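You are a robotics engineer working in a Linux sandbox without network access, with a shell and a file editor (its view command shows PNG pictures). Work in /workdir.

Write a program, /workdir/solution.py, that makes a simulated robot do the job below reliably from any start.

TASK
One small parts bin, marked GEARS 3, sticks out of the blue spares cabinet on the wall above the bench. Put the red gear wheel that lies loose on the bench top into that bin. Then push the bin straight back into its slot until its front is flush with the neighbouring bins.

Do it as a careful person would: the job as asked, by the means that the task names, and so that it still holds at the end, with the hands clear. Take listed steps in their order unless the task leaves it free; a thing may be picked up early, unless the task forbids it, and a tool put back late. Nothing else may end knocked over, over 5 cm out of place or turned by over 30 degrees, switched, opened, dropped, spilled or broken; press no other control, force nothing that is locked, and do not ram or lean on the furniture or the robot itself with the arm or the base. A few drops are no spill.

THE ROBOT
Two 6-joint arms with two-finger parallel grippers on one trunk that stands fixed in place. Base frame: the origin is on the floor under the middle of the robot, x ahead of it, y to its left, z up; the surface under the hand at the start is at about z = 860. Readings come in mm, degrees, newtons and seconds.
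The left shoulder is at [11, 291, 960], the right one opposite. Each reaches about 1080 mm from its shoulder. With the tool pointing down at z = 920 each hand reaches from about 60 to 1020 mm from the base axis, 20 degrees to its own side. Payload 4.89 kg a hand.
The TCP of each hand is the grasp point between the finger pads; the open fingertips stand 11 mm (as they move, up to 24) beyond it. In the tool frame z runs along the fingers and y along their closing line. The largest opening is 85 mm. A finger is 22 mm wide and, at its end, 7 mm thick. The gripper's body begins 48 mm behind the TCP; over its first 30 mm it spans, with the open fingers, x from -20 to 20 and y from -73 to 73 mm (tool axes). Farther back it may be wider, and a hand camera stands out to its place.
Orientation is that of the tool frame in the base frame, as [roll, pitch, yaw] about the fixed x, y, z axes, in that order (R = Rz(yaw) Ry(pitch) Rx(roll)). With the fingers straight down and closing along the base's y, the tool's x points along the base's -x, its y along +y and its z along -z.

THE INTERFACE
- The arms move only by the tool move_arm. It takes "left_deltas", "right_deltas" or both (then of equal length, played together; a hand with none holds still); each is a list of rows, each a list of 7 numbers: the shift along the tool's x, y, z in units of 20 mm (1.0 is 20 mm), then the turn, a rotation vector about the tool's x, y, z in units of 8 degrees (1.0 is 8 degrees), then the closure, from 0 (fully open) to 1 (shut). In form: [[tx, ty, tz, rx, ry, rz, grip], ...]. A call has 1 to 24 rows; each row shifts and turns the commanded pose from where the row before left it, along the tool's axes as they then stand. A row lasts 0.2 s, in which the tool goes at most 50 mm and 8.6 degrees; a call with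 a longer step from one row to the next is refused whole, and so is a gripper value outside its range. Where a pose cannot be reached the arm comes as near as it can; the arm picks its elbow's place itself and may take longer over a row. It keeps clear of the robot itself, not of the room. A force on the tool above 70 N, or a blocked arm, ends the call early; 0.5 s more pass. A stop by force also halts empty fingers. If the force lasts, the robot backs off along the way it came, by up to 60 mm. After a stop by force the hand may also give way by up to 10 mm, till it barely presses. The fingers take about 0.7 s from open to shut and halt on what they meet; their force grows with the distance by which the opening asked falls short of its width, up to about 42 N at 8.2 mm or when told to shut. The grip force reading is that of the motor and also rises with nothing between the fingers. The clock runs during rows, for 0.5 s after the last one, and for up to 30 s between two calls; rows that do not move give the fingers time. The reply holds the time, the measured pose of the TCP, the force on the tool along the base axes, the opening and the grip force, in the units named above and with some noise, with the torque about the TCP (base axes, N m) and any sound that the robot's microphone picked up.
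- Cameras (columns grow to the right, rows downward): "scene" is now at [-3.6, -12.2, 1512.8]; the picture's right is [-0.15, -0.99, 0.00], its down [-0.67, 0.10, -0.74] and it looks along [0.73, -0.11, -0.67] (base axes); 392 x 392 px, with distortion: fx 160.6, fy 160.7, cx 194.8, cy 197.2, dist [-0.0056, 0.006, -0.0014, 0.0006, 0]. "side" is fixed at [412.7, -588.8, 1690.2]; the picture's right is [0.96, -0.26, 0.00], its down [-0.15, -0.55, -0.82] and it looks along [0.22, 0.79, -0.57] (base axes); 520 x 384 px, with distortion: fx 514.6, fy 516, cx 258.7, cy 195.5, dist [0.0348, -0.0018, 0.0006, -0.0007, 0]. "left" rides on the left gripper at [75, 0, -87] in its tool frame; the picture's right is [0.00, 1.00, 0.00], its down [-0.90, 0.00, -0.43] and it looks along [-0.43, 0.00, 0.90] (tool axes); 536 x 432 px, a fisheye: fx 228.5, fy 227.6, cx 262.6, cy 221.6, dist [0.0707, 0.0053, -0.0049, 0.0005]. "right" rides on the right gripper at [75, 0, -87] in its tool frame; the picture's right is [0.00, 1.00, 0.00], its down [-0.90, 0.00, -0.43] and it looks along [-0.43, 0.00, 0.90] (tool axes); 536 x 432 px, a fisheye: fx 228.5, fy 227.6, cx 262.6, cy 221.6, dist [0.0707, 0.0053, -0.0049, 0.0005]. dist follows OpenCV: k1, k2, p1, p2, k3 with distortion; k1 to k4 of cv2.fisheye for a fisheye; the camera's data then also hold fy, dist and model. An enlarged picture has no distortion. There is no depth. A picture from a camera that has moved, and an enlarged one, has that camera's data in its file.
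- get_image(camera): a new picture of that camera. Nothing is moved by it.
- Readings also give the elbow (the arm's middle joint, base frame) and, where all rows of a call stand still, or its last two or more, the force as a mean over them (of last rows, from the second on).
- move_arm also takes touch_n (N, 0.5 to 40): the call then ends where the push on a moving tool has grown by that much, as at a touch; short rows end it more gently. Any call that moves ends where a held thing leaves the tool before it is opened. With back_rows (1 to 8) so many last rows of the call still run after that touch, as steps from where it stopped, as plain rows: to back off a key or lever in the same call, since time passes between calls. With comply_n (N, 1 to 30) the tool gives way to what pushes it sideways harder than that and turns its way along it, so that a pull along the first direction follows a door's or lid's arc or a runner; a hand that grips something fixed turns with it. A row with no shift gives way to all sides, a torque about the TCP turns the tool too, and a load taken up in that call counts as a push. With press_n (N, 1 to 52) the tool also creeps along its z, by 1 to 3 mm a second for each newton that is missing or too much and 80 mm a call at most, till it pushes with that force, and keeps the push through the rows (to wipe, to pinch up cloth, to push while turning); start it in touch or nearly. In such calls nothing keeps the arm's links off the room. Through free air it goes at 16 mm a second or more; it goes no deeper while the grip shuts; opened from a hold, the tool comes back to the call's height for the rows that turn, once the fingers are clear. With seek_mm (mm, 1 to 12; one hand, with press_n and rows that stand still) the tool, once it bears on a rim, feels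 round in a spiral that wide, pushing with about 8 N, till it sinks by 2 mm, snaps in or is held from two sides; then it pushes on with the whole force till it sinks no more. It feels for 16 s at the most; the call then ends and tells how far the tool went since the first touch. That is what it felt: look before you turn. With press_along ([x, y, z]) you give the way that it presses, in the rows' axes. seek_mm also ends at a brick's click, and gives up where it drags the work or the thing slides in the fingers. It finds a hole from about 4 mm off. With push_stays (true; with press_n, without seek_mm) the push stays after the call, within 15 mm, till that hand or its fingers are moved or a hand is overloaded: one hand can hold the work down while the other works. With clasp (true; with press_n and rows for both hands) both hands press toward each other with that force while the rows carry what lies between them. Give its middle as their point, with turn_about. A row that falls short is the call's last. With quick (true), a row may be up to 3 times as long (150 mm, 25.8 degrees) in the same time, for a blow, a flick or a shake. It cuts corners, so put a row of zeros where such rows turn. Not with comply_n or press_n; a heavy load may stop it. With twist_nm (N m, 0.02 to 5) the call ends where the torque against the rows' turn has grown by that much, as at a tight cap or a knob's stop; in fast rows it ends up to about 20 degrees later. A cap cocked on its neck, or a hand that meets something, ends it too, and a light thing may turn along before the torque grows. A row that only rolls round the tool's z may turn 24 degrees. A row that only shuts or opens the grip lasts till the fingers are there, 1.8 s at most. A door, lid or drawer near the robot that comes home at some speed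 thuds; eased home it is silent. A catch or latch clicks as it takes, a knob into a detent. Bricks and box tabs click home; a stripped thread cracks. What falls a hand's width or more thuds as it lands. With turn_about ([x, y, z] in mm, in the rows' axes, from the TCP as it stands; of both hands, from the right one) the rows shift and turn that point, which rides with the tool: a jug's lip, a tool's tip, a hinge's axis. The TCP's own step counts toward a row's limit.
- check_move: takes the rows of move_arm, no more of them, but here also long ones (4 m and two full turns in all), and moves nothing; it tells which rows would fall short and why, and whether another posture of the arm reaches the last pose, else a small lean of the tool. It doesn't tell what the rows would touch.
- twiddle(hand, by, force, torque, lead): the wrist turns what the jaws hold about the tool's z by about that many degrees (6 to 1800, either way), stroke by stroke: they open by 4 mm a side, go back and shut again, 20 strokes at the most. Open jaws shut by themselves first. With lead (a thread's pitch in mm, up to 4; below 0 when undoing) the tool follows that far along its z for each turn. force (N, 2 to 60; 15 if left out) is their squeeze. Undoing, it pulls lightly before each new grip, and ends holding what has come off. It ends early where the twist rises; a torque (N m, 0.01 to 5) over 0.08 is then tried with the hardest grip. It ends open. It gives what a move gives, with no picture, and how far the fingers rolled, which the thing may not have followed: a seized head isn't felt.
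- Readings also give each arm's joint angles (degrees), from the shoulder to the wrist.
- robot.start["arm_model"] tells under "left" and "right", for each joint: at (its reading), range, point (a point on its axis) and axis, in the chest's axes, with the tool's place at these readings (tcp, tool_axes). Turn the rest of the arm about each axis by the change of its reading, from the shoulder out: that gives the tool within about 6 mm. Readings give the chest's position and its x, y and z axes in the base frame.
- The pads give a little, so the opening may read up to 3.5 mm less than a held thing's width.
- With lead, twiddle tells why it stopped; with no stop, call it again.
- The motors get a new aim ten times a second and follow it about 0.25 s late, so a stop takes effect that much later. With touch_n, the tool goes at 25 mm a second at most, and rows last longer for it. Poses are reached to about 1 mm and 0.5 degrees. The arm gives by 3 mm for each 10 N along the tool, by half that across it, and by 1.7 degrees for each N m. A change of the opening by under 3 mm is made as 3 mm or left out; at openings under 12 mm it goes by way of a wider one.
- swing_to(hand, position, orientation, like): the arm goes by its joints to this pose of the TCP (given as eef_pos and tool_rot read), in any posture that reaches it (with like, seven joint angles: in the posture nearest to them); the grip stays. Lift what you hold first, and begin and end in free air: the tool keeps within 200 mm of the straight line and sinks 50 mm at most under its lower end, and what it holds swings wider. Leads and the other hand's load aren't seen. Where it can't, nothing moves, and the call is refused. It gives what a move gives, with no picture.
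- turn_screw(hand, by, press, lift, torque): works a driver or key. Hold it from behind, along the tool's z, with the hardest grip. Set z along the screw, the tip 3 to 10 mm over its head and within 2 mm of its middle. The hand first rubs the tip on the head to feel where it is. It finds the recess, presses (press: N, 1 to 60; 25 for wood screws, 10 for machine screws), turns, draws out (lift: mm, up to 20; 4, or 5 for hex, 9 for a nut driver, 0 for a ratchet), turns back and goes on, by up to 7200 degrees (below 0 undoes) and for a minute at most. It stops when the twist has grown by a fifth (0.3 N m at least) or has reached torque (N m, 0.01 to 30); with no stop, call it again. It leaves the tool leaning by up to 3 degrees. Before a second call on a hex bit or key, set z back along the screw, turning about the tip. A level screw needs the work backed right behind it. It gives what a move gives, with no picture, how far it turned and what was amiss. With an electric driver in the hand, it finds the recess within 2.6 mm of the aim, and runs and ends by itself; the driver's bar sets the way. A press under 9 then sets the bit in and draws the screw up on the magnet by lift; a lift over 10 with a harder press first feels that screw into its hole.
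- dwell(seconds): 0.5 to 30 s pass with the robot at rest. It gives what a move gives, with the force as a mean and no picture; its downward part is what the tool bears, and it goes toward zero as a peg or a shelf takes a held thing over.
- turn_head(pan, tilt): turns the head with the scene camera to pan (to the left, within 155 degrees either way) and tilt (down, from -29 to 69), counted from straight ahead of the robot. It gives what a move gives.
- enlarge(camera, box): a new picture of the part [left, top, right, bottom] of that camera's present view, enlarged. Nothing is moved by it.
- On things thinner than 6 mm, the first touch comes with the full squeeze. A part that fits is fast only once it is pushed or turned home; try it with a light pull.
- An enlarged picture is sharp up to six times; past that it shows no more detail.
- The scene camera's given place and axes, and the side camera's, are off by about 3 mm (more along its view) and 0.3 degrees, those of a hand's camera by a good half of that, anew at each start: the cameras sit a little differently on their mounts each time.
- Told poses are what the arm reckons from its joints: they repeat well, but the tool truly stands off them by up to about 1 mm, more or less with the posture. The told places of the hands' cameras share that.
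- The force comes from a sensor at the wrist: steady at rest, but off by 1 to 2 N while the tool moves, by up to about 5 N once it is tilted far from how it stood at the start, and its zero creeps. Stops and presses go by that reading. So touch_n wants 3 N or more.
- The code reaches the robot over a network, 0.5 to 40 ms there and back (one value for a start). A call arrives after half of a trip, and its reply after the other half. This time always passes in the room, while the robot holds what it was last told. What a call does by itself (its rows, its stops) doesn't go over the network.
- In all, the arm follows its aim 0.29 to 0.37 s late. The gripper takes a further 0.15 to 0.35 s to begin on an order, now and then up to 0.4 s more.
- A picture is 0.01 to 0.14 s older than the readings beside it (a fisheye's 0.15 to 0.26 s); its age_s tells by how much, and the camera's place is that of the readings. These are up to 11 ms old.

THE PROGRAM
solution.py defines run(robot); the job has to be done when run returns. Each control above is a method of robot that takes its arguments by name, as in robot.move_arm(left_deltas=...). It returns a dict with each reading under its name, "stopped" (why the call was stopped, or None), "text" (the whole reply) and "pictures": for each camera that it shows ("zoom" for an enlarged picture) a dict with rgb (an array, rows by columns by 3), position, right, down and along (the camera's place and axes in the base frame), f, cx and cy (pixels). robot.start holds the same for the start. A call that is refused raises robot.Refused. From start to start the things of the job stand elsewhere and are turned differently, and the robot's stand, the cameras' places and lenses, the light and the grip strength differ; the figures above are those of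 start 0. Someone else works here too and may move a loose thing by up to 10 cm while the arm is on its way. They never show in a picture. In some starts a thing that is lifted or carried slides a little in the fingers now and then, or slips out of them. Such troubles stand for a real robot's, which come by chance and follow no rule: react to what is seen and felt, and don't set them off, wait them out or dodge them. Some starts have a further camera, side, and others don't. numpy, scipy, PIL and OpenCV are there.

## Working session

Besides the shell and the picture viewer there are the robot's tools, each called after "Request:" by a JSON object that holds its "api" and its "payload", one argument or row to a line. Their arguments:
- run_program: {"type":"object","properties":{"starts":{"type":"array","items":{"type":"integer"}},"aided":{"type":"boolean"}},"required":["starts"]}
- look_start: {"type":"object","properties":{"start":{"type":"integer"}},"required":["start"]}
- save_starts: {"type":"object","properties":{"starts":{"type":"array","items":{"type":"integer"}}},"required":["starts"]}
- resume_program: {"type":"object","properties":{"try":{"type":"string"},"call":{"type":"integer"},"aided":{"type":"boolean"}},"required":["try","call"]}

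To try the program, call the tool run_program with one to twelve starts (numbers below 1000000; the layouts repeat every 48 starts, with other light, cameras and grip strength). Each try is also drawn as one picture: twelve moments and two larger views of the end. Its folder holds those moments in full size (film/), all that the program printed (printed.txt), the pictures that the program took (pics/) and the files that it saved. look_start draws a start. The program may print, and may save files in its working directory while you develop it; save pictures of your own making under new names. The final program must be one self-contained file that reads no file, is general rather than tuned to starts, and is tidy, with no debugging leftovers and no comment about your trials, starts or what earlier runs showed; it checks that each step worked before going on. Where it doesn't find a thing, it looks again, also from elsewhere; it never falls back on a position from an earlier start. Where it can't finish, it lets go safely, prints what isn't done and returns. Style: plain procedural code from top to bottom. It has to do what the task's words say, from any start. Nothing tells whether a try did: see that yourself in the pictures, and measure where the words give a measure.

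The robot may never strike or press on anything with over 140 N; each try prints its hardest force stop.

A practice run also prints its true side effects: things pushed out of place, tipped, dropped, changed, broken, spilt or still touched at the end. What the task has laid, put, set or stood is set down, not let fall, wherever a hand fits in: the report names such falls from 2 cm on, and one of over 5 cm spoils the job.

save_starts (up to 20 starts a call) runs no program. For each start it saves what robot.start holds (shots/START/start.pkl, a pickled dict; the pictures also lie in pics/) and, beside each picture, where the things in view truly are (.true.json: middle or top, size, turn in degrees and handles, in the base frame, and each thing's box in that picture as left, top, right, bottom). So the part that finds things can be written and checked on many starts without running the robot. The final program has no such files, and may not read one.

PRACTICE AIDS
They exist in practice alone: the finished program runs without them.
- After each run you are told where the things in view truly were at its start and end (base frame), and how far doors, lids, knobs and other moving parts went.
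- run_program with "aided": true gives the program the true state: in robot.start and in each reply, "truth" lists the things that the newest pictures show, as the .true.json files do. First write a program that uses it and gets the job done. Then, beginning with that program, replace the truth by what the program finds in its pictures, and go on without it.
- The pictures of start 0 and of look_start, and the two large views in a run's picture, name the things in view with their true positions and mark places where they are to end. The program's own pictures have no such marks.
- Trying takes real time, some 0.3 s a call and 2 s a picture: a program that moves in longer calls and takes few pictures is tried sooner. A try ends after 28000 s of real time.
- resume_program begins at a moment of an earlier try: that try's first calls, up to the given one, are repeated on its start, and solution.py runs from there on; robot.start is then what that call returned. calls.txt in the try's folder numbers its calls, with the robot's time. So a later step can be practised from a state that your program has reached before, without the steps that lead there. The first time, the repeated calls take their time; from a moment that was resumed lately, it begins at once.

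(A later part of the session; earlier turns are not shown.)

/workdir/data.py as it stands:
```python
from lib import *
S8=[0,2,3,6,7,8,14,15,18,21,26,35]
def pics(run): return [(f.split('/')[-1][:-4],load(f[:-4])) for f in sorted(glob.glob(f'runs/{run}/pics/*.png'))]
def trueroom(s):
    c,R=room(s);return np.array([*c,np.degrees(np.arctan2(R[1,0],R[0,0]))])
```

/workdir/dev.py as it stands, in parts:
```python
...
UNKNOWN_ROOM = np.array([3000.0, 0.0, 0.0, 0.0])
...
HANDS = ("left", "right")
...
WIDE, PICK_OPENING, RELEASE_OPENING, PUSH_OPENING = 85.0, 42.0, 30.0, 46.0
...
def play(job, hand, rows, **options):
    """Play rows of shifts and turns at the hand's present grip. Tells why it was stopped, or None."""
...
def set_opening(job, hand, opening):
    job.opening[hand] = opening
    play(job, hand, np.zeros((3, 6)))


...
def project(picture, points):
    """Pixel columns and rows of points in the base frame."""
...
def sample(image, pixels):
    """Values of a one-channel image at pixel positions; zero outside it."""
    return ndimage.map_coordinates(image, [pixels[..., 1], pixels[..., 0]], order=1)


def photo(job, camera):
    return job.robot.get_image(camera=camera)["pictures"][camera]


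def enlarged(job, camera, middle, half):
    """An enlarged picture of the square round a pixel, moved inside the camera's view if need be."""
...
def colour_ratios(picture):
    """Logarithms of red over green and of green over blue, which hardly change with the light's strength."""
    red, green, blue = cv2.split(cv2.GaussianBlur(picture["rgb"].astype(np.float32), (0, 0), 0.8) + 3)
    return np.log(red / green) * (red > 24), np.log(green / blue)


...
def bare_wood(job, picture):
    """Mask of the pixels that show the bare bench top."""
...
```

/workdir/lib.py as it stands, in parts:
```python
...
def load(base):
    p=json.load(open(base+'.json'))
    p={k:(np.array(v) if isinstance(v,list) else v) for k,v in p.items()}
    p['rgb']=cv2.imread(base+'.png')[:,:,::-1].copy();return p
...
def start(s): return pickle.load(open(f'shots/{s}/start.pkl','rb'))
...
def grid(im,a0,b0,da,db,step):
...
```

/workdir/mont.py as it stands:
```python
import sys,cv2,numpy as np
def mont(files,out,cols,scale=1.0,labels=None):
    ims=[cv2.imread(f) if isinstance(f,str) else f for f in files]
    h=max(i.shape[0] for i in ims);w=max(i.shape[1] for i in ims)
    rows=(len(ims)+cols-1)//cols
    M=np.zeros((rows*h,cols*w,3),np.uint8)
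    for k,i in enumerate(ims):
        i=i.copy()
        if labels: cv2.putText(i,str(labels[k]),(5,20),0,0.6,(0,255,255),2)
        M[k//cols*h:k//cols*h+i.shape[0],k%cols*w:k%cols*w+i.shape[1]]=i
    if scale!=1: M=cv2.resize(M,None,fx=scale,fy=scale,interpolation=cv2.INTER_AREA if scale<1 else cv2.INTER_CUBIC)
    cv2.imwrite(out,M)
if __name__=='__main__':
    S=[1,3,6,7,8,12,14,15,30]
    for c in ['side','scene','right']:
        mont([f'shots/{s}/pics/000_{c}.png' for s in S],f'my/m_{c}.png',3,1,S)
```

Request:
{"api": "run_program", "payload": {
  "starts": [0,15,30,3]
}}

```text
start 0: the program ran to its end; ended at 225 s after 124 calls; force stops 0; side effects: none; picture: runs/010_start0/film.png
truly, at the start (base frame, mm): gear wheel middle [694.0, 85.0, 864.0], turned 120.0 degrees; gears three drawer middle [756.0, 70.0, 1151.0], slid to 100.0 (shut 0.0, open 110.0); toy carousel top middle [441.0, 180.0, 995.0], turned to -0.0 degrees (shut 0.0, open 360.0); toy carousel battery lid middle [435.0, 97.0, 943.0], turned to -0.0 degrees (shut 0.0, open 100.0)
truly, at the end (base frame, mm): gear wheel middle [847.0, 67.0, 1145.0], turned -168.0 degrees; gears three drawer middle [856.0, 70.0, 1151.0], slid to -0.0 (shut 0.0, open 110.0); light bulb middle [400.0, 464.0, 917.0], turned -90.0 degrees; light bulb middle [400.0, 400.0, 917.0], turned -90.0 degrees; light bulb middle [400.0, 336.0, 917.0], turned -90.0 degrees; toy boat cabin middle [425.0, 555.0, 877.0], turned 0.0 degrees; battery tester contact slide middle [558.0, -275.0, 984.0], slid to -0.0 (shut 0.0, open 26.0); toy boat cabin middle [500.0, 555.0, 877.0], turned 0.0 degrees; bulb stand middle [400.0, 400.0, 875.0], turned -90.0 degrees; lamp tester test key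 middle [605.0, 445.0, 909.0], slid to -0.0 (shut 0.0, open 3.0); cordless glue gun power switch middle [700.0, 668.0, 1046.0], turned to 0.0 degrees (shut 0.0, open 90.0); toy carousel top middle [441.0, 180.0, 995.0], turned to -0.0 degrees (shut 0.0, open 360.0); wooden toy boat middle [370.0, 695.0, 877.0], turned -90.0 degrees; wooden toy boat middle [480.0, 695.0, 877.0], turned -90.0 degrees; battery middle [431.0, -250.0, 890.0], turned -74.0 degrees
truly, parts that move: gears three drawer slides from 0 (shut) to 110 (open) mm: 100 at the start, -0 to 100 on the way, -0 at the end; toy carousel top turns from 0 (shut) to 360 (open) degrees: -0 at the start, -0 to -0 on the way, -0 at the end; toy carousel battery lid turns from 0 (shut) to 100 (open) degrees: -0 at the start, -0 to -0 on the way, -0 at the end; lamp tester test key slides from 0 (shut) to 3 (open) mm: -0 at the start, -0 to -0 on the way, -0 at the end; cordless glue gun power switch turns from 0 (shut) to 90 (open) degrees: 0 at the start, 0 to 0 on the way, 0 at the end; battery tester contact slide slides from 0 (shut) to 26 (open) mm: -0 at the start, -0 to -0 on the way, -0 at the end; knobs three drawer slides from 0 (shut) to 110 (open) mm: 0 at the start, 0 to 0 on the way, 0 at the end; motors three drawer slides from 0 (shut) to 110 (open) mm: -0 at the start, -0 to -0 on the way, -0 at the end
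protrusion 99.5 0.962
search (-420, -130, 0, 0) None
search (-260, -120, 70, 0) [-91.5 16.0 864.0]
first right -45 30 30 5.81 -24.9
grasp [-93.5 14.8 864.0] left -60 30 30 8.23 -23.4
search (-420, -130, 0, 0) [-91.0 10.8 864.0]
first left -60 30 30 0.488 -40.5
grasp [-90.9 11.1 864.0] left -75 38 38 13.1 -27.5
protrusion 0 0.978
Done: the gear wheel is in the bin, and the bin is flush.

start 15: the program ran to its end; ended at 149 s after 78 calls; force stops 0; side effects: none; picture: runs/010_start15/film.png
truly, at the start (base frame, mm): gear wheel middle [542.0, 125.0, 864.0], turned 44.0 degrees; gears three drawer inside top [788.0, 70.0, 1139.0], turned -90.0 degrees; gears three drawer middle [806.0, 70.0, 1151.0], slid to 100.0 (shut 0.0, open 110.0); toy carousel top middle [450.0, 129.0, 995.0], turned to -0.0 degrees (shut 0.0, open 360.0)
truly, at the end (base frame, mm): gear wheel middle [907.0, 68.0, 1145.0], turned -168.0 degrees; gears three drawer middle [906.0, 70.0, 1151.0], slid to -0.0 (shut 0.0, open 110.0); light bulb middle [450.0, 464.0, 917.0], turned -90.0 degrees; light bulb middle [450.0, 400.0, 917.0], turned -90.0 degrees; light bulb middle [450.0, 336.0, 917.0], turned -90.0 degrees; toy boat cabin middle [475.0, 555.0, 877.0], turned 0.0 degrees; bulb stand middle [450.0, 400.0, 875.0], turned -90.0 degrees; toy boat cabin middle [550.0, 555.0, 877.0], turned 0.0 degrees; battery tester contact slide middle [608.0, -275.0, 984.0], slid to -0.0 (shut 0.0, open 26.0); battery middle [440.0, -301.0, 890.0], turned -74.0 degrees; wooden toy boat middle [420.0, 695.0, 877.0], turned -90.0 degrees; lamp tester test key middle [655.0, 445.0, 909.0], slid to -0.0 (shut 0.0, open 3.0); battery middle [440.0, -251.0, 890.0],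 turned -96.0 degrees
truly, parts that move: gears three drawer slides from 0 (shut) to 110 (open) mm: 100 at the start, -0 to 100 on the way, -0 at the end; toy carousel top turns from 0 (shut) to 360 (open) degrees: -0 at the start, -0 to -0 on the way, -0 at the end; lamp tester test key slides from 0 (shut) to 3 (open) mm: -0 at the start, -0 to -0 on the way, -0 at the end; battery tester contact slide slides from 0 (shut) to 26 (open) mm: -0 at the start, -0 to -0 on the way, -0 at the end; knobs three drawer slides from 0 (shut) to 110 (open) mm: 0 at the start, 0 to 0 on the way, 0 at the end; motors three drawer slides from 0 (shut) to 110 (open) mm: -0 at the start, -0 to -0 on the way, -0 at the end; knobs four drawer slides from 0 (shut) to 110 (open) mm: 0 at the start, 0 to 0 on the way, 0 at the end; knobs two drawer slides from 0 (shut) to 110 (open) mm: 0 at the start, 0 to 0 on the way, 0 at the end
protrusion 99.5 0.969
search (-420, -130, 0, 0) [-295.5 53.5 864.0]
first left -150 20 0 6 -25.6
grasp [-294.8 55.1 864.0] left -150 20 0 6.72 -24.7
protrusion 0 0.982
Done: the gear wheel is in the bin, and the bin is flush.

start 30: the program ran to its end; ended at 192 s after 100 calls; force stops 0; side effects: carousel was pushed out of place; carousel is still touched; carousel top is still touched; picture: runs/010_start30/film.png
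truly, at the start (base frame, mm): gear wheel middle [449.0, 127.0, 864.0], turned -89.0 degrees; gears three drawer middle [756.0, 120.0, 1151.0], slid to 100.0 (shut 0.0, open 110.0); toy carousel top middle [334.0, 137.0, 1037.0], turned to 9.4 degrees (shut 0.0, open 360.0); toy carousel middle [336.0, 147.0, 933.0], turned -100.0 degrees; battery middle [314.0, -200.0, 890.0], turned -74.0 degrees; toy carousel battery lid middle [320.0, 90.0, 952.0], turned to -0.0 degrees (shut 0.0, open 100.0); toy carousel switch middle [294.0, 115.0, 920.0], turned to 0.0 degrees (shut 0.0, open 90.0); battery middle [314.0, -150.0, 890.0], turned -96.0 degrees; battery middle [314.0, -100.0, 890.0], turned -93.0 degrees; light bulb middle [400.0, 386.0, 917.0], turned -90.0 degrees; battery tester contact slide middle [558.0, -225.0, 984.0], slid to -0.0 (shut 0.0, open 26.0); battery middle [314.0, -50.0, 890.0], turned -105.0 degrees; battery tester middle [560.0, -190.0, 927.0], turned -90.0 degrees; light bulb middle [400.0, 450.0, 917.0], turned -90.0 degrees; wooden toy box lid middle [595.0, 225.0, 868.0], turned -90.0 degrees; bulb stand middle [400.0, 450.0, 875.0], turned -90.0 degrees
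truly, at the end (base frame, mm): gear wheel middle [859.0, 120.0, 1145.0], turned -90.0 degrees; gears three drawer inside top [838.0, 120.0, 1139.0], turned -90.0 degrees; gears three drawer middle [856.0, 120.0, 1151.0], slid to -0.0 (shut 0.0, open 110.0); toy carousel top middle [356.0, 432.0, 1270.0], turned to -10.7 degrees (shut 0.0, open 360.0); toy carousel middle [360.0, 480.0, 1177.0], turned -120.0 degrees; toy carousel battery lid middle [332.0, 424.0, 1175.0], turned to -0.0 degrees (shut 0.0, open 100.0); toy carousel switch middle [313.0, 464.0, 1157.0], turned to 0.0 degrees (shut 0.0, open 90.0); light bulb middle [400.0, 514.0, 917.0], turned -90.0 degrees; light bulb middle [400.0, 450.0, 917.0], turned -90.0 degrees; light bulb middle [400.0, 386.0, 917.0], turned -90.0 degrees; bulb stand middle [400.0, 450.0, 875.0], turned -90.0 degrees; toy boat cabin middle [425.0, 605.0, 877.0], turned 0.0 degrees; toy boat cabin middle [500.0, 605.0, 877.0], turned 0.0 degrees; lamp tester test key middle [605.0, 495.0, 909.0], slid to -0.0 (shut 0.0, open 3.0); battery tester contact slide middle [558.0, -225.0, 984.0], slid to -0.0 (shut 0.0, open 26.0); cordless glue gun power switch middle [700.0, 718.0, 1046.0], turned to 0.0 degrees (shut 0.0, open 90.0)
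truly, parts that move: gears three drawer slides from 0 (shut) to 110 (open) mm: 100 at the start, -0 to 100 on the way, -0 at the end; toy carousel top turns from 0 (shut) to 360 (open) degrees: 9.4 at the start, -10.8 to 12.9 on the way, -10.7 at the end; toy carousel battery lid turns from 0 (shut) to 100 (open) degrees: -0 at the start, -0 to -0 on the way, -0 at the end; toy carousel switch turns from 0 (shut) to 90 (open) degrees: 0 at the start, 0 to 0 on the way, 0 at the end; battery tester contact slide slides from 0 (shut) to 26 (open) mm: -0 at the start, -0 to -0 on the way, -0 at the end; cordless glue gun power switch turns from 0 (shut) to 90 (open) degrees: 0 at the start, 0 to 0 on the way, 0 at the end; knobs three drawer slides from 0 (shut) to 110 (open) mm: 0 at the start, 0 to 0 on the way, 0 at the end; knobs four drawer slides from 0 (shut) to 110 (open) mm: 0 at the start, 0 to 0 on the way, 0 at the end
protrusion 99.5 0.938
search (-420, -130, 0, 0) [-336.7 7.2 864.0]
grasp [-336.4 7.5 864.0] right 0 0 0 33.4 -8.57
search (-420, -130, 0, 0) [-391.1 -29.5 864.0]
grasp [-390.7 -29.7 864.0] right 0 0 0 41.9 -8.2
protrusion 0 0.973
Done: the gear wheel is in the bin, and the bin is flush.

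start 3: the program ran to its end; ended at 135 s after 71 calls; force stops 0; side effects: none; picture: runs/010_start3/film.png
truly, at the start (base frame, mm): gear wheel middle [575.0, -32.0, 864.0], turned 115.0 degrees; gears three drawer inside top [854.0, -119.0, 1139.0], turned -135.0 degrees; gears three drawer middle [867.0, -131.0, 1151.0], slid to 100.0 (shut 0.0, open 110.0); battery tester contact slide middle [483.0, -236.0, 984.0], slid to -0.0 (shut 0.0, open 26.0)
truly, at the end (base frame, mm): gear wheel middle [941.0, -205.0, 1145.0], turned -13.0 degrees; gears three drawer inside top [925.0, -189.0, 1139.0], turned -135.0 degrees; gears three drawer middle [937.0, -202.0, 1151.0], slid to -0.0 (shut 0.0, open 110.0); store lamp switch middle [570.0, -669.0, 1151.0], slid to -0.0 (shut 0.0, open 4.0); battery tester contact slide middle [483.0, -236.0, 984.0], slid to -0.0 (shut 0.0, open 26.0)
truly, parts that move: gears three drawer slides from 0 (shut) to 110 (open) mm: 100 at the start, -0 to 100 on the way, -0 at the end; battery tester contact slide slides from 0 (shut) to 26 (open) mm: -0 at the start, -0 to -0 on the way, -0 at the end; store lamp switch slides from 0 (shut) to 4 (open) mm: -0 at the start, -0 to -0 on the way, -0 at the end; knobs three drawer slides from 0 (shut) to 110 (open) mm: 0 at the start, 0 to 0 on the way, 0 at the end; toy carousel top turns from 0 (shut) to 360 (open) degrees: -0 at the start, -0 to -0 on the way, -0 at the end; motors three drawer slides from 0 (shut) to 110 (open) mm: -0 at the start, -0 to -0 on the way, -0 at the end; knobs two drawer slides from 0 (shut) to 110 (open) mm: 0 at the start, 0 to 0 on the way, 0 at the end; knobs four drawer slides from 0 (shut) to 110 (open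) mm: 0 at the start, 0 to 0 on the way, 0 at the end
protrusion 99 0.945
search (-420, -130, 0, 0) [-305.8 -137.5 864.0]
grasp [-305.4 -137.2 864.0] left 120 0 0 15.5 -14
protrusion 0 0.979
Done: the gear wheel is in the bin, and the bin is flush.
```

```bash
cd /workdir; grep -v "view\|head" runs/010_start0/log.txt | cut -c1-150; echo; grep -v "view\|head" runs/010_start15/log.txt | cut -c1-150 | sed -n 7,18p; python3 -c "
from lib import *
st=start(30)
print(st['text'][:1500] if 'text' in st else st.keys())
for f in glob.glob('shots/30/pics/*.true.json'):
    for t in json.load(open(f))['things']:
        if 'carousel' in t['name'] or 'lid' in t['name']: print(f[-20:],{k:v for k,v in t.items() if k!='box'})
" | cut -c1-420 | awk '!s[substr($0,22)]++'
```

```text
hands 40 40
fine [786.8 66.5 -0.2 0.1] 0.174
protrusion 99.5 0.962
  patch [-108.6 164.5 779.4] 0.813 -0.148 0.739
  patch [-93.4 11.6 864.0] 0.909 -0.0742 0.913
  patch [-271.3 123.3 1066.1] 2.22 -0.118 0.994
  patch [-242.4 244.3 990.4] 1.52 -0.115 0.991
  patch [-266.2 132.1 1060.4] 2.15 -0.108 0.987
  patch [-241.7 245.7 989.5] 1.52 -0.113 0.99
search (-420, -130, 0, 0) None
  patch [-91.5 16.0 864.0] 0.996 0.0495 0.906
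search (-260, -120, 70, 0) [-91.5 16.0 864.0]
  patch [-93.5 14.8 864.0] 0.994 0.0652 0.904
first right -45 30 30 5.81 -24.9
grasp [-93.5 14.8 864.0] left -60 30 30 8.23 -23.4
  near [-95.6 20.7 864.0] 0.987 0.00858 0.895
  touched at [-93.2 17.4 866.8 -59.9 30.1 -0.1] [-0.8, 0.5, 0.0]
  patch [-91.0 10.8 864.0] 1 0.0423 0.912
search (-420, -130, 0, 0) [-91.0 10.8 864.0]
  patch [-90.9 11.1 864.0] 0.997 0.0635 0.904
first left -60 30 30 0.488 -40.5
grasp [-90.9 11.1 864.0] left -75 38 38 13.1 -27.5
  near [-91.6 15.1 864.0] 0.972 -0.0153 0.904
  touched at [-89.9 9.5 866.0 -74.7 38.3 -0.1] [-1.0, 1.0, 0.9]
  held 23.6 464
  held 23.6 702
  held 23.6 528
  touched at [-32.3 0.2 1154.6 -0.3 39.7 0.2] [0.6, -0.1, 1.9]
  in bin [-32.3 -0.1 1156.0 -0.3 39.8 0.2] None 23.6
  red in bin 195
  pushed [-15.2 0.9 1151.1 0.3 60.1 -0.1] [-2.0, -0.7, 1.0] None
  pushed [-2.7 0.1 1151.2 0.3 59.6 -0.1] [-2.4, 0.3, 1.7] stopped in row 13 (left hand): the force on the tool changed by as much as 
fine [784.9 69.7 -0.7 -0.0] 0.17
protrusion 0 0.978

first left -150 20 0 6 -25.6
grasp [-294.8 55.1 864.0] left -150 20 0 6.72 -24.7
  near [-294.3 55.8 864.0] 0.987 0.017 0.847
  touched at [-297.4 54.1 863.0 -149.9 19.7 -0.2] [-0.8, 0.0, 0.4]
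  held 23.6 621
  held 23.6 1311
  held 23.6 1018
  touched at [-31.9 0.8 1155.1 0.0 40.1 0.3] [1.4, 0.9, 1.3]
  in bin [-31.8 0.5 1156.9 -0.1 40.1 0.3] None 23.6
  red in bin 492
  pushed [-15.0 0.1 1151.2 0.0 60.1 -0.0] [-0.5, 1.5, 1.2] None
  pushed [-3.8 0.1 1150.3 0.0 60.0 -0.0] [-0.7, 2.0, 0.2] stopped in row 12 (left hand): the force on the tool changed by as much as 
clock: 0.0
left_eef_pos: [340.6, 197.8, 998.8]
left_tool_rot: [-158.6, 3.4, -179.7]
left_force: [1.9, -3.3, 2.2]
left_wrist_torque: [-0.93, -0.48, 0.09]
left_finger_force: 0.0
left_joint angles: [-0.1, -29.4, 0.0, 136.1, 110.2, 68.6, 0.3]
left_elbow: [-148.9, 413.3, 1330.1]
right_eef_pos: [326.5, -285.8, 963.5]
right_tool_rot: [-180.0, -0.1, 180.0]
right_force: [0.0, 0.0, 0.0]
right_wrist_torque: [0.0, 0.0, 0.0]
right_finger_force: 0.1
right_joint angles: [0.1, -28.6, 0.0, 137.6, 108.9, 90.0, 0.0]
right_elbow: [-143.1, -412.8, 1332.8]
chest position: [-0.0, -0.1, 959.9]
chest axes: [[1.0, -0.0001, 0.0], [0.0001, 1.0, 0.0001], [0.0, -0.0001, 1.0]]
head pan, tilt: [-5.4, 36.2]
s/000_side.true.json {'name': 'toy carousel top', 'centre': [334.0, 137.0, 1037.0], 'moves': 'turns', 'axis': [-0.08, -0.47, 0.88], 'pivot': [345.0, 199.0, 919.0], 'now': 9.4, 'shut_open': [0.0, 360.0]}
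s/000_side.true.json {'name': 'toy carousel', 'centre': [336.0, 147.0, 933.0], 'size': [170.0, 110.0, 76.0], 'yaw': -100.0, 'tilt': 28, 'foot_top_z': [859.0, 1007.0]}
s/000_side.true.json {'name': 'toy carousel battery lid', 'centre': [320.0, 90.0, 952.0], 'handles': [[307.0, 88.0, 959.0]], 'moves': 'turns', 'axis': [0.16, 0.87, 0.47], 'pivot': [357.0, 123.0, 971.0], 'now': -0.0, 'shut_open': [0.0, 100.0]}
s/000_side.true.json {'name': 'toy carousel switch', 'centre': [294.0, 115.0, 920.0], 'handles': [[289.0, 116.0, 920.0]], 'moves': 'turns', 'axis': [0.98, -0.18, 0.0], 'pivot': [304.0, 114.0, 920.0], 'now': 0.0, 'shut_open': [0.0, 90.0]}
s/000_side.true.json {'name': 'battery tester contact slide', 'centre': [558.0, -225.0, 984.0], 'handles': [[548.0, -225.0, 990.0]], 'moves': 'slides', 'axis': [0.0, 0.0, -1.0], 'now': -0.0, 'shut_open': [0.0, 26.0]}
s/000_side.true.json {'name': 'wooden toy box lid', 'centre': [595.0, 225.0, 868.0], 'size': [190.0, 130.0, 16.0], 'yaw': -90.0, 'tilt': 0, 'foot_top_z': [860.0, 876.0]}
```

```bash
cd /workdir; cat > src/z_30.py <<'E'


def run(robot):
    job = SimpleNamespace(robot=robot, reading=robot.start, room=UNKNOWN_ROOM, hand=None, failed=[],
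                          opening={hand: min(robot.start[hand + "_opening"], WIDE) for hand in HANDS})
    def snap(tag):
        r = job.reading
        print(tag, r["left_eef_pos"], r["left_tool_rot"], r["left_opening"], r["left_force"], r["left_wrist_torque"], r.get("stopped"))
        for cam, half in (("side", 80), ("scene", 36)):
            enlarged(job, cam, project(robot.start["pictures"][cam], np.array([336, 175, 1000.])), half)
    snap("start")
    set_opening(job, "left", 85); play(job, "left", np.zeros((6, 6)))
    snap("open"); photo(job, "left")
    set_opening(job, "left", 0); play(job, "left", np.zeros((6, 6)))
    snap("shut"); photo(job, "left")
    photo(job, "right"); set_opening(job, "right", 0); print(job.reading["right_opening"]); photo(job, "right")
E
cat dev.py src/z_30.py > solution.py
```

```text
(no output)
```

Request:
{"api": "run_program", "payload": {
  "starts": [30],
  "aided": true
}}

```text
start 30: the program ran to its end; ended at 10 s after 15 calls; force stops 0; side effects: carousel is still touched; carousel top is still touched; picture: runs/011_start30/film.png
truly, at the start (base frame, mm): gear wheel middle [449.0, 127.0, 864.0], turned -89.0 degrees; gears three drawer middle [756.0, 120.0, 1151.0], slid to 100.0 (shut 0.0, open 110.0); toy carousel top middle [334.0, 137.0, 1037.0], turned to 9.4 degrees (shut 0.0, open 360.0); toy carousel middle [336.0, 147.0, 933.0], turned -100.0 degrees; battery middle [314.0, -200.0, 890.0], turned -74.0 degrees; toy carousel battery lid middle [320.0, 90.0, 952.0], turned to -0.0 degrees (shut 0.0, open 100.0); toy carousel switch middle [294.0, 115.0, 920.0], turned to 0.0 degrees (shut 0.0, open 90.0); battery middle [314.0, -150.0, 890.0], turned -96.0 degrees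; battery middle [314.0, -100.0, 890.0], turned -93.0 degrees; light bulb middle [400.0, 386.0, 917.0], turned -90.0 degrees; battery tester contact slide middle [558.0, -225.0, 984.0], slid to -0.0 (shut 0.0, open 26.0); battery middle [314.0, -50.0, 890.0], turned -105.0 degrees; battery tester middle [560.0, -190.0, 927.0], turned -90.0 degrees; light bulb middle [400.0, 450.0, 917.0], turned -90.0 degrees; wooden toy box lid middle [595.0, 225.0, 868.0], turned -90.0 degrees; bulb stand middle [400.0, 450.0, 875.0], turned -90.0 degrees
truly, at the end (base frame, mm): gear wheel middle [449.0, 127.0, 864.0], turned -89.0 degrees; gears three drawer middle [756.0, 120.0, 1151.0], slid to 100.0 (shut 0.0, open 110.0); toy carousel middle [325.0, 150.0, 939.0], turned -110.0 degrees; toy carousel top middle [330.0, 135.0, 1042.0], turned to 12.9 degrees (shut 0.0, open 360.0); battery middle [314.0, -200.0, 890.0], turned -74.0 degrees; toy carousel battery lid middle [304.0, 94.0, 957.0], turned to -0.0 degrees (shut 0.0, open 100.0); toy carousel switch middle [280.0, 124.0, 928.0], turned to 0.0 degrees (shut 0.0, open 90.0); battery middle [314.0, -150.0, 890.0], turned -96.0 degrees; battery middle [314.0, -100.0, 890.0], turned -93.0 degrees; light bulb middle [400.0, 386.0, 917.0], turned -90.0 degrees; battery tester contact slide middle [558.0, -225.0, 984.0], slid to -0.0 (shut 0.0, open 26.0); battery middle [314.0, -50.0, 890.0], turned -105.0 degrees; battery tester middle [560.0, -190.0, 927.0], turned -90.0 degrees; light bulb middle [400.0, 450.0, 917.0], turned -90.0 degrees; wooden toy box lid middle [595.0, 225.0, 868.0], turned -90.0 degrees; bulb stand middle [400.0, 450.0, 875.0], turned -90.0 degrees
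truly, parts that move: gears three drawer slides from 0 (shut) to 110 (open) mm: 100 at the start, 100 to 100 on the way, 100 at the end; toy carousel top turns from 0 (shut) to 360 (open) degrees: 9.4 at the start, 9.4 to 12.9 on the way, 12.9 at the end; toy carousel battery lid turns from 0 (shut) to 100 (open) degrees: -0 at the start, -0 to -0 on the way, -0 at the end; toy carousel switch turns from 0 (shut) to 90 (open) degrees: 0 at the start, 0 to 0 on the way, 0 at the end; battery tester contact slide slides from 0 (shut) to 26 (open) mm: -0 at the start, -0 to -0 on the way, -0 at the end
start [340.6, 197.8, 998.8] [-158.6, 3.4, -179.7] 55.7 [1.9, -3.3, 2.2] [-0.93, -0.48, 0.09] None
open [341.4, 198.3, 1001.0] [-157.5, 4.4, -179.2] 60.3 [0.6, 3.8, 8.2] [-0.49, -1.1, 0.66] None
shut [341.1, 198.3, 1001.4] [-157.3, 4.4, -179.3] 62.3 [2.5, 1.7, 6.7] [-0.58, -0.49, 0.29] None
0.0
```

```bash
cd /workdir; python3 -c "
from lib import *
f=[x for x in sorted(glob.glob('runs/011_start30/pics/*.png')) if '000_' not in x][:8]
f=[f[i] for i in (0,2,5,1,3,6,4,7)]+[sorted(glob.glob('runs/011_start30/pics/*right.png'))[-1]]
mont(f,'my/re4.png',3,0.9,[x[-14:] for x in f])"
```

```text
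(no output)
```

View /workdir/my/re4.png

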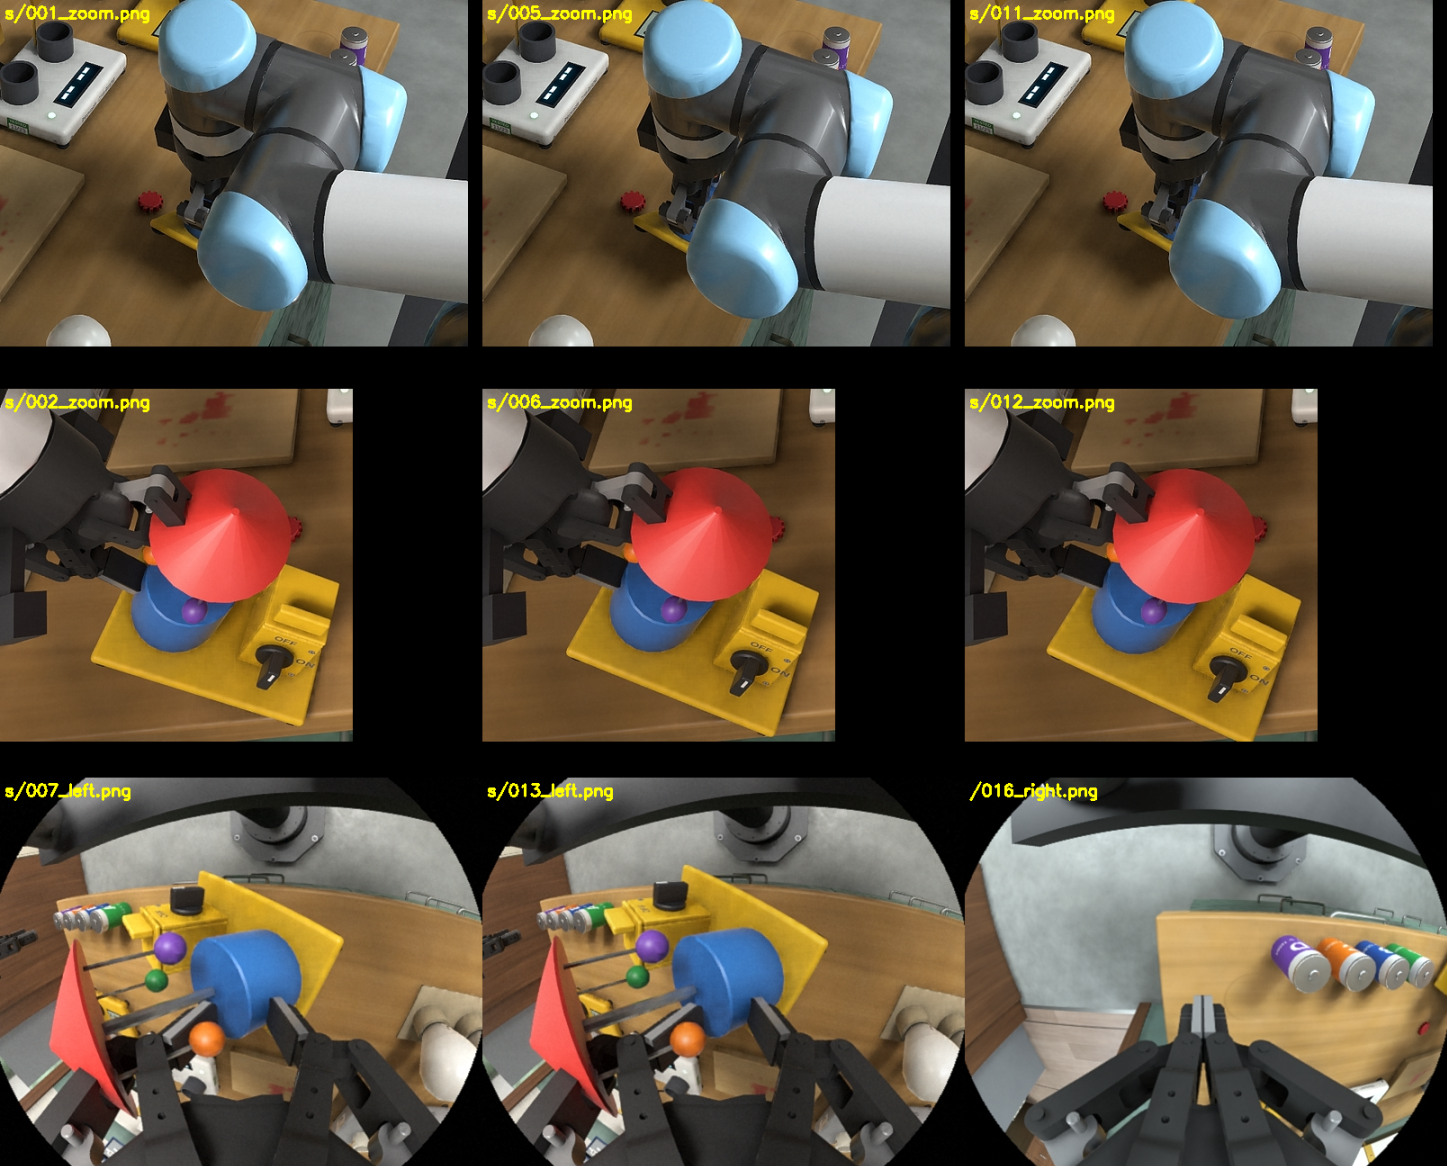

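```bash
cd /workdir; python3 - <<'E'
from data import *
import dev
from types import SimpleNamespace
from scipy.spatial.transform import Rotation
p=load('runs/011_start30/pics/016_right');st=start(30)
A=Rotation.from_euler('xyz',st['right_tool_rot'],degrees=True).as_matrix()
z,y=np.mgrid[35:-40:-0.2,-25:25:0.2]
im=sample(p,np.array(st['right_eef_pos'])+np.stack([11+0*y,y,z],-1)@A.T)[:,:,::-1]
ims=[grid(np.clip(im*1.5,0,255).astype(np.uint8),-25,35,0.2,-0.2,10)]
for s in (0,15,35):
    P=pics(f'008_start{s}');job=SimpleNamespace(room=trueroom(s))
    zz=[i for i,(n,p) in enumerate(P) if 'zoom' in n]
    for n,p in P[zz[5]+1:zz[6]][(0 if s==0 else 4)::4][:2]:
        r,yl=dev.colour_ratios(p);m=dev.bare_wood(job,p)>0;w=r+yl;w=w-np.median(w[m])
        c=cv2.applyColorMap(np.clip((w+0.2)*640,0,255).astype(np.uint8),cv2.COLORMAP_JET);c[~m]=p['rgb'][:,:,::-1][~m]//2;ims.append(c[:375])
mont(ims[:6],'my/re5.png',3,0.85)
E
```

```text
(no output)
```

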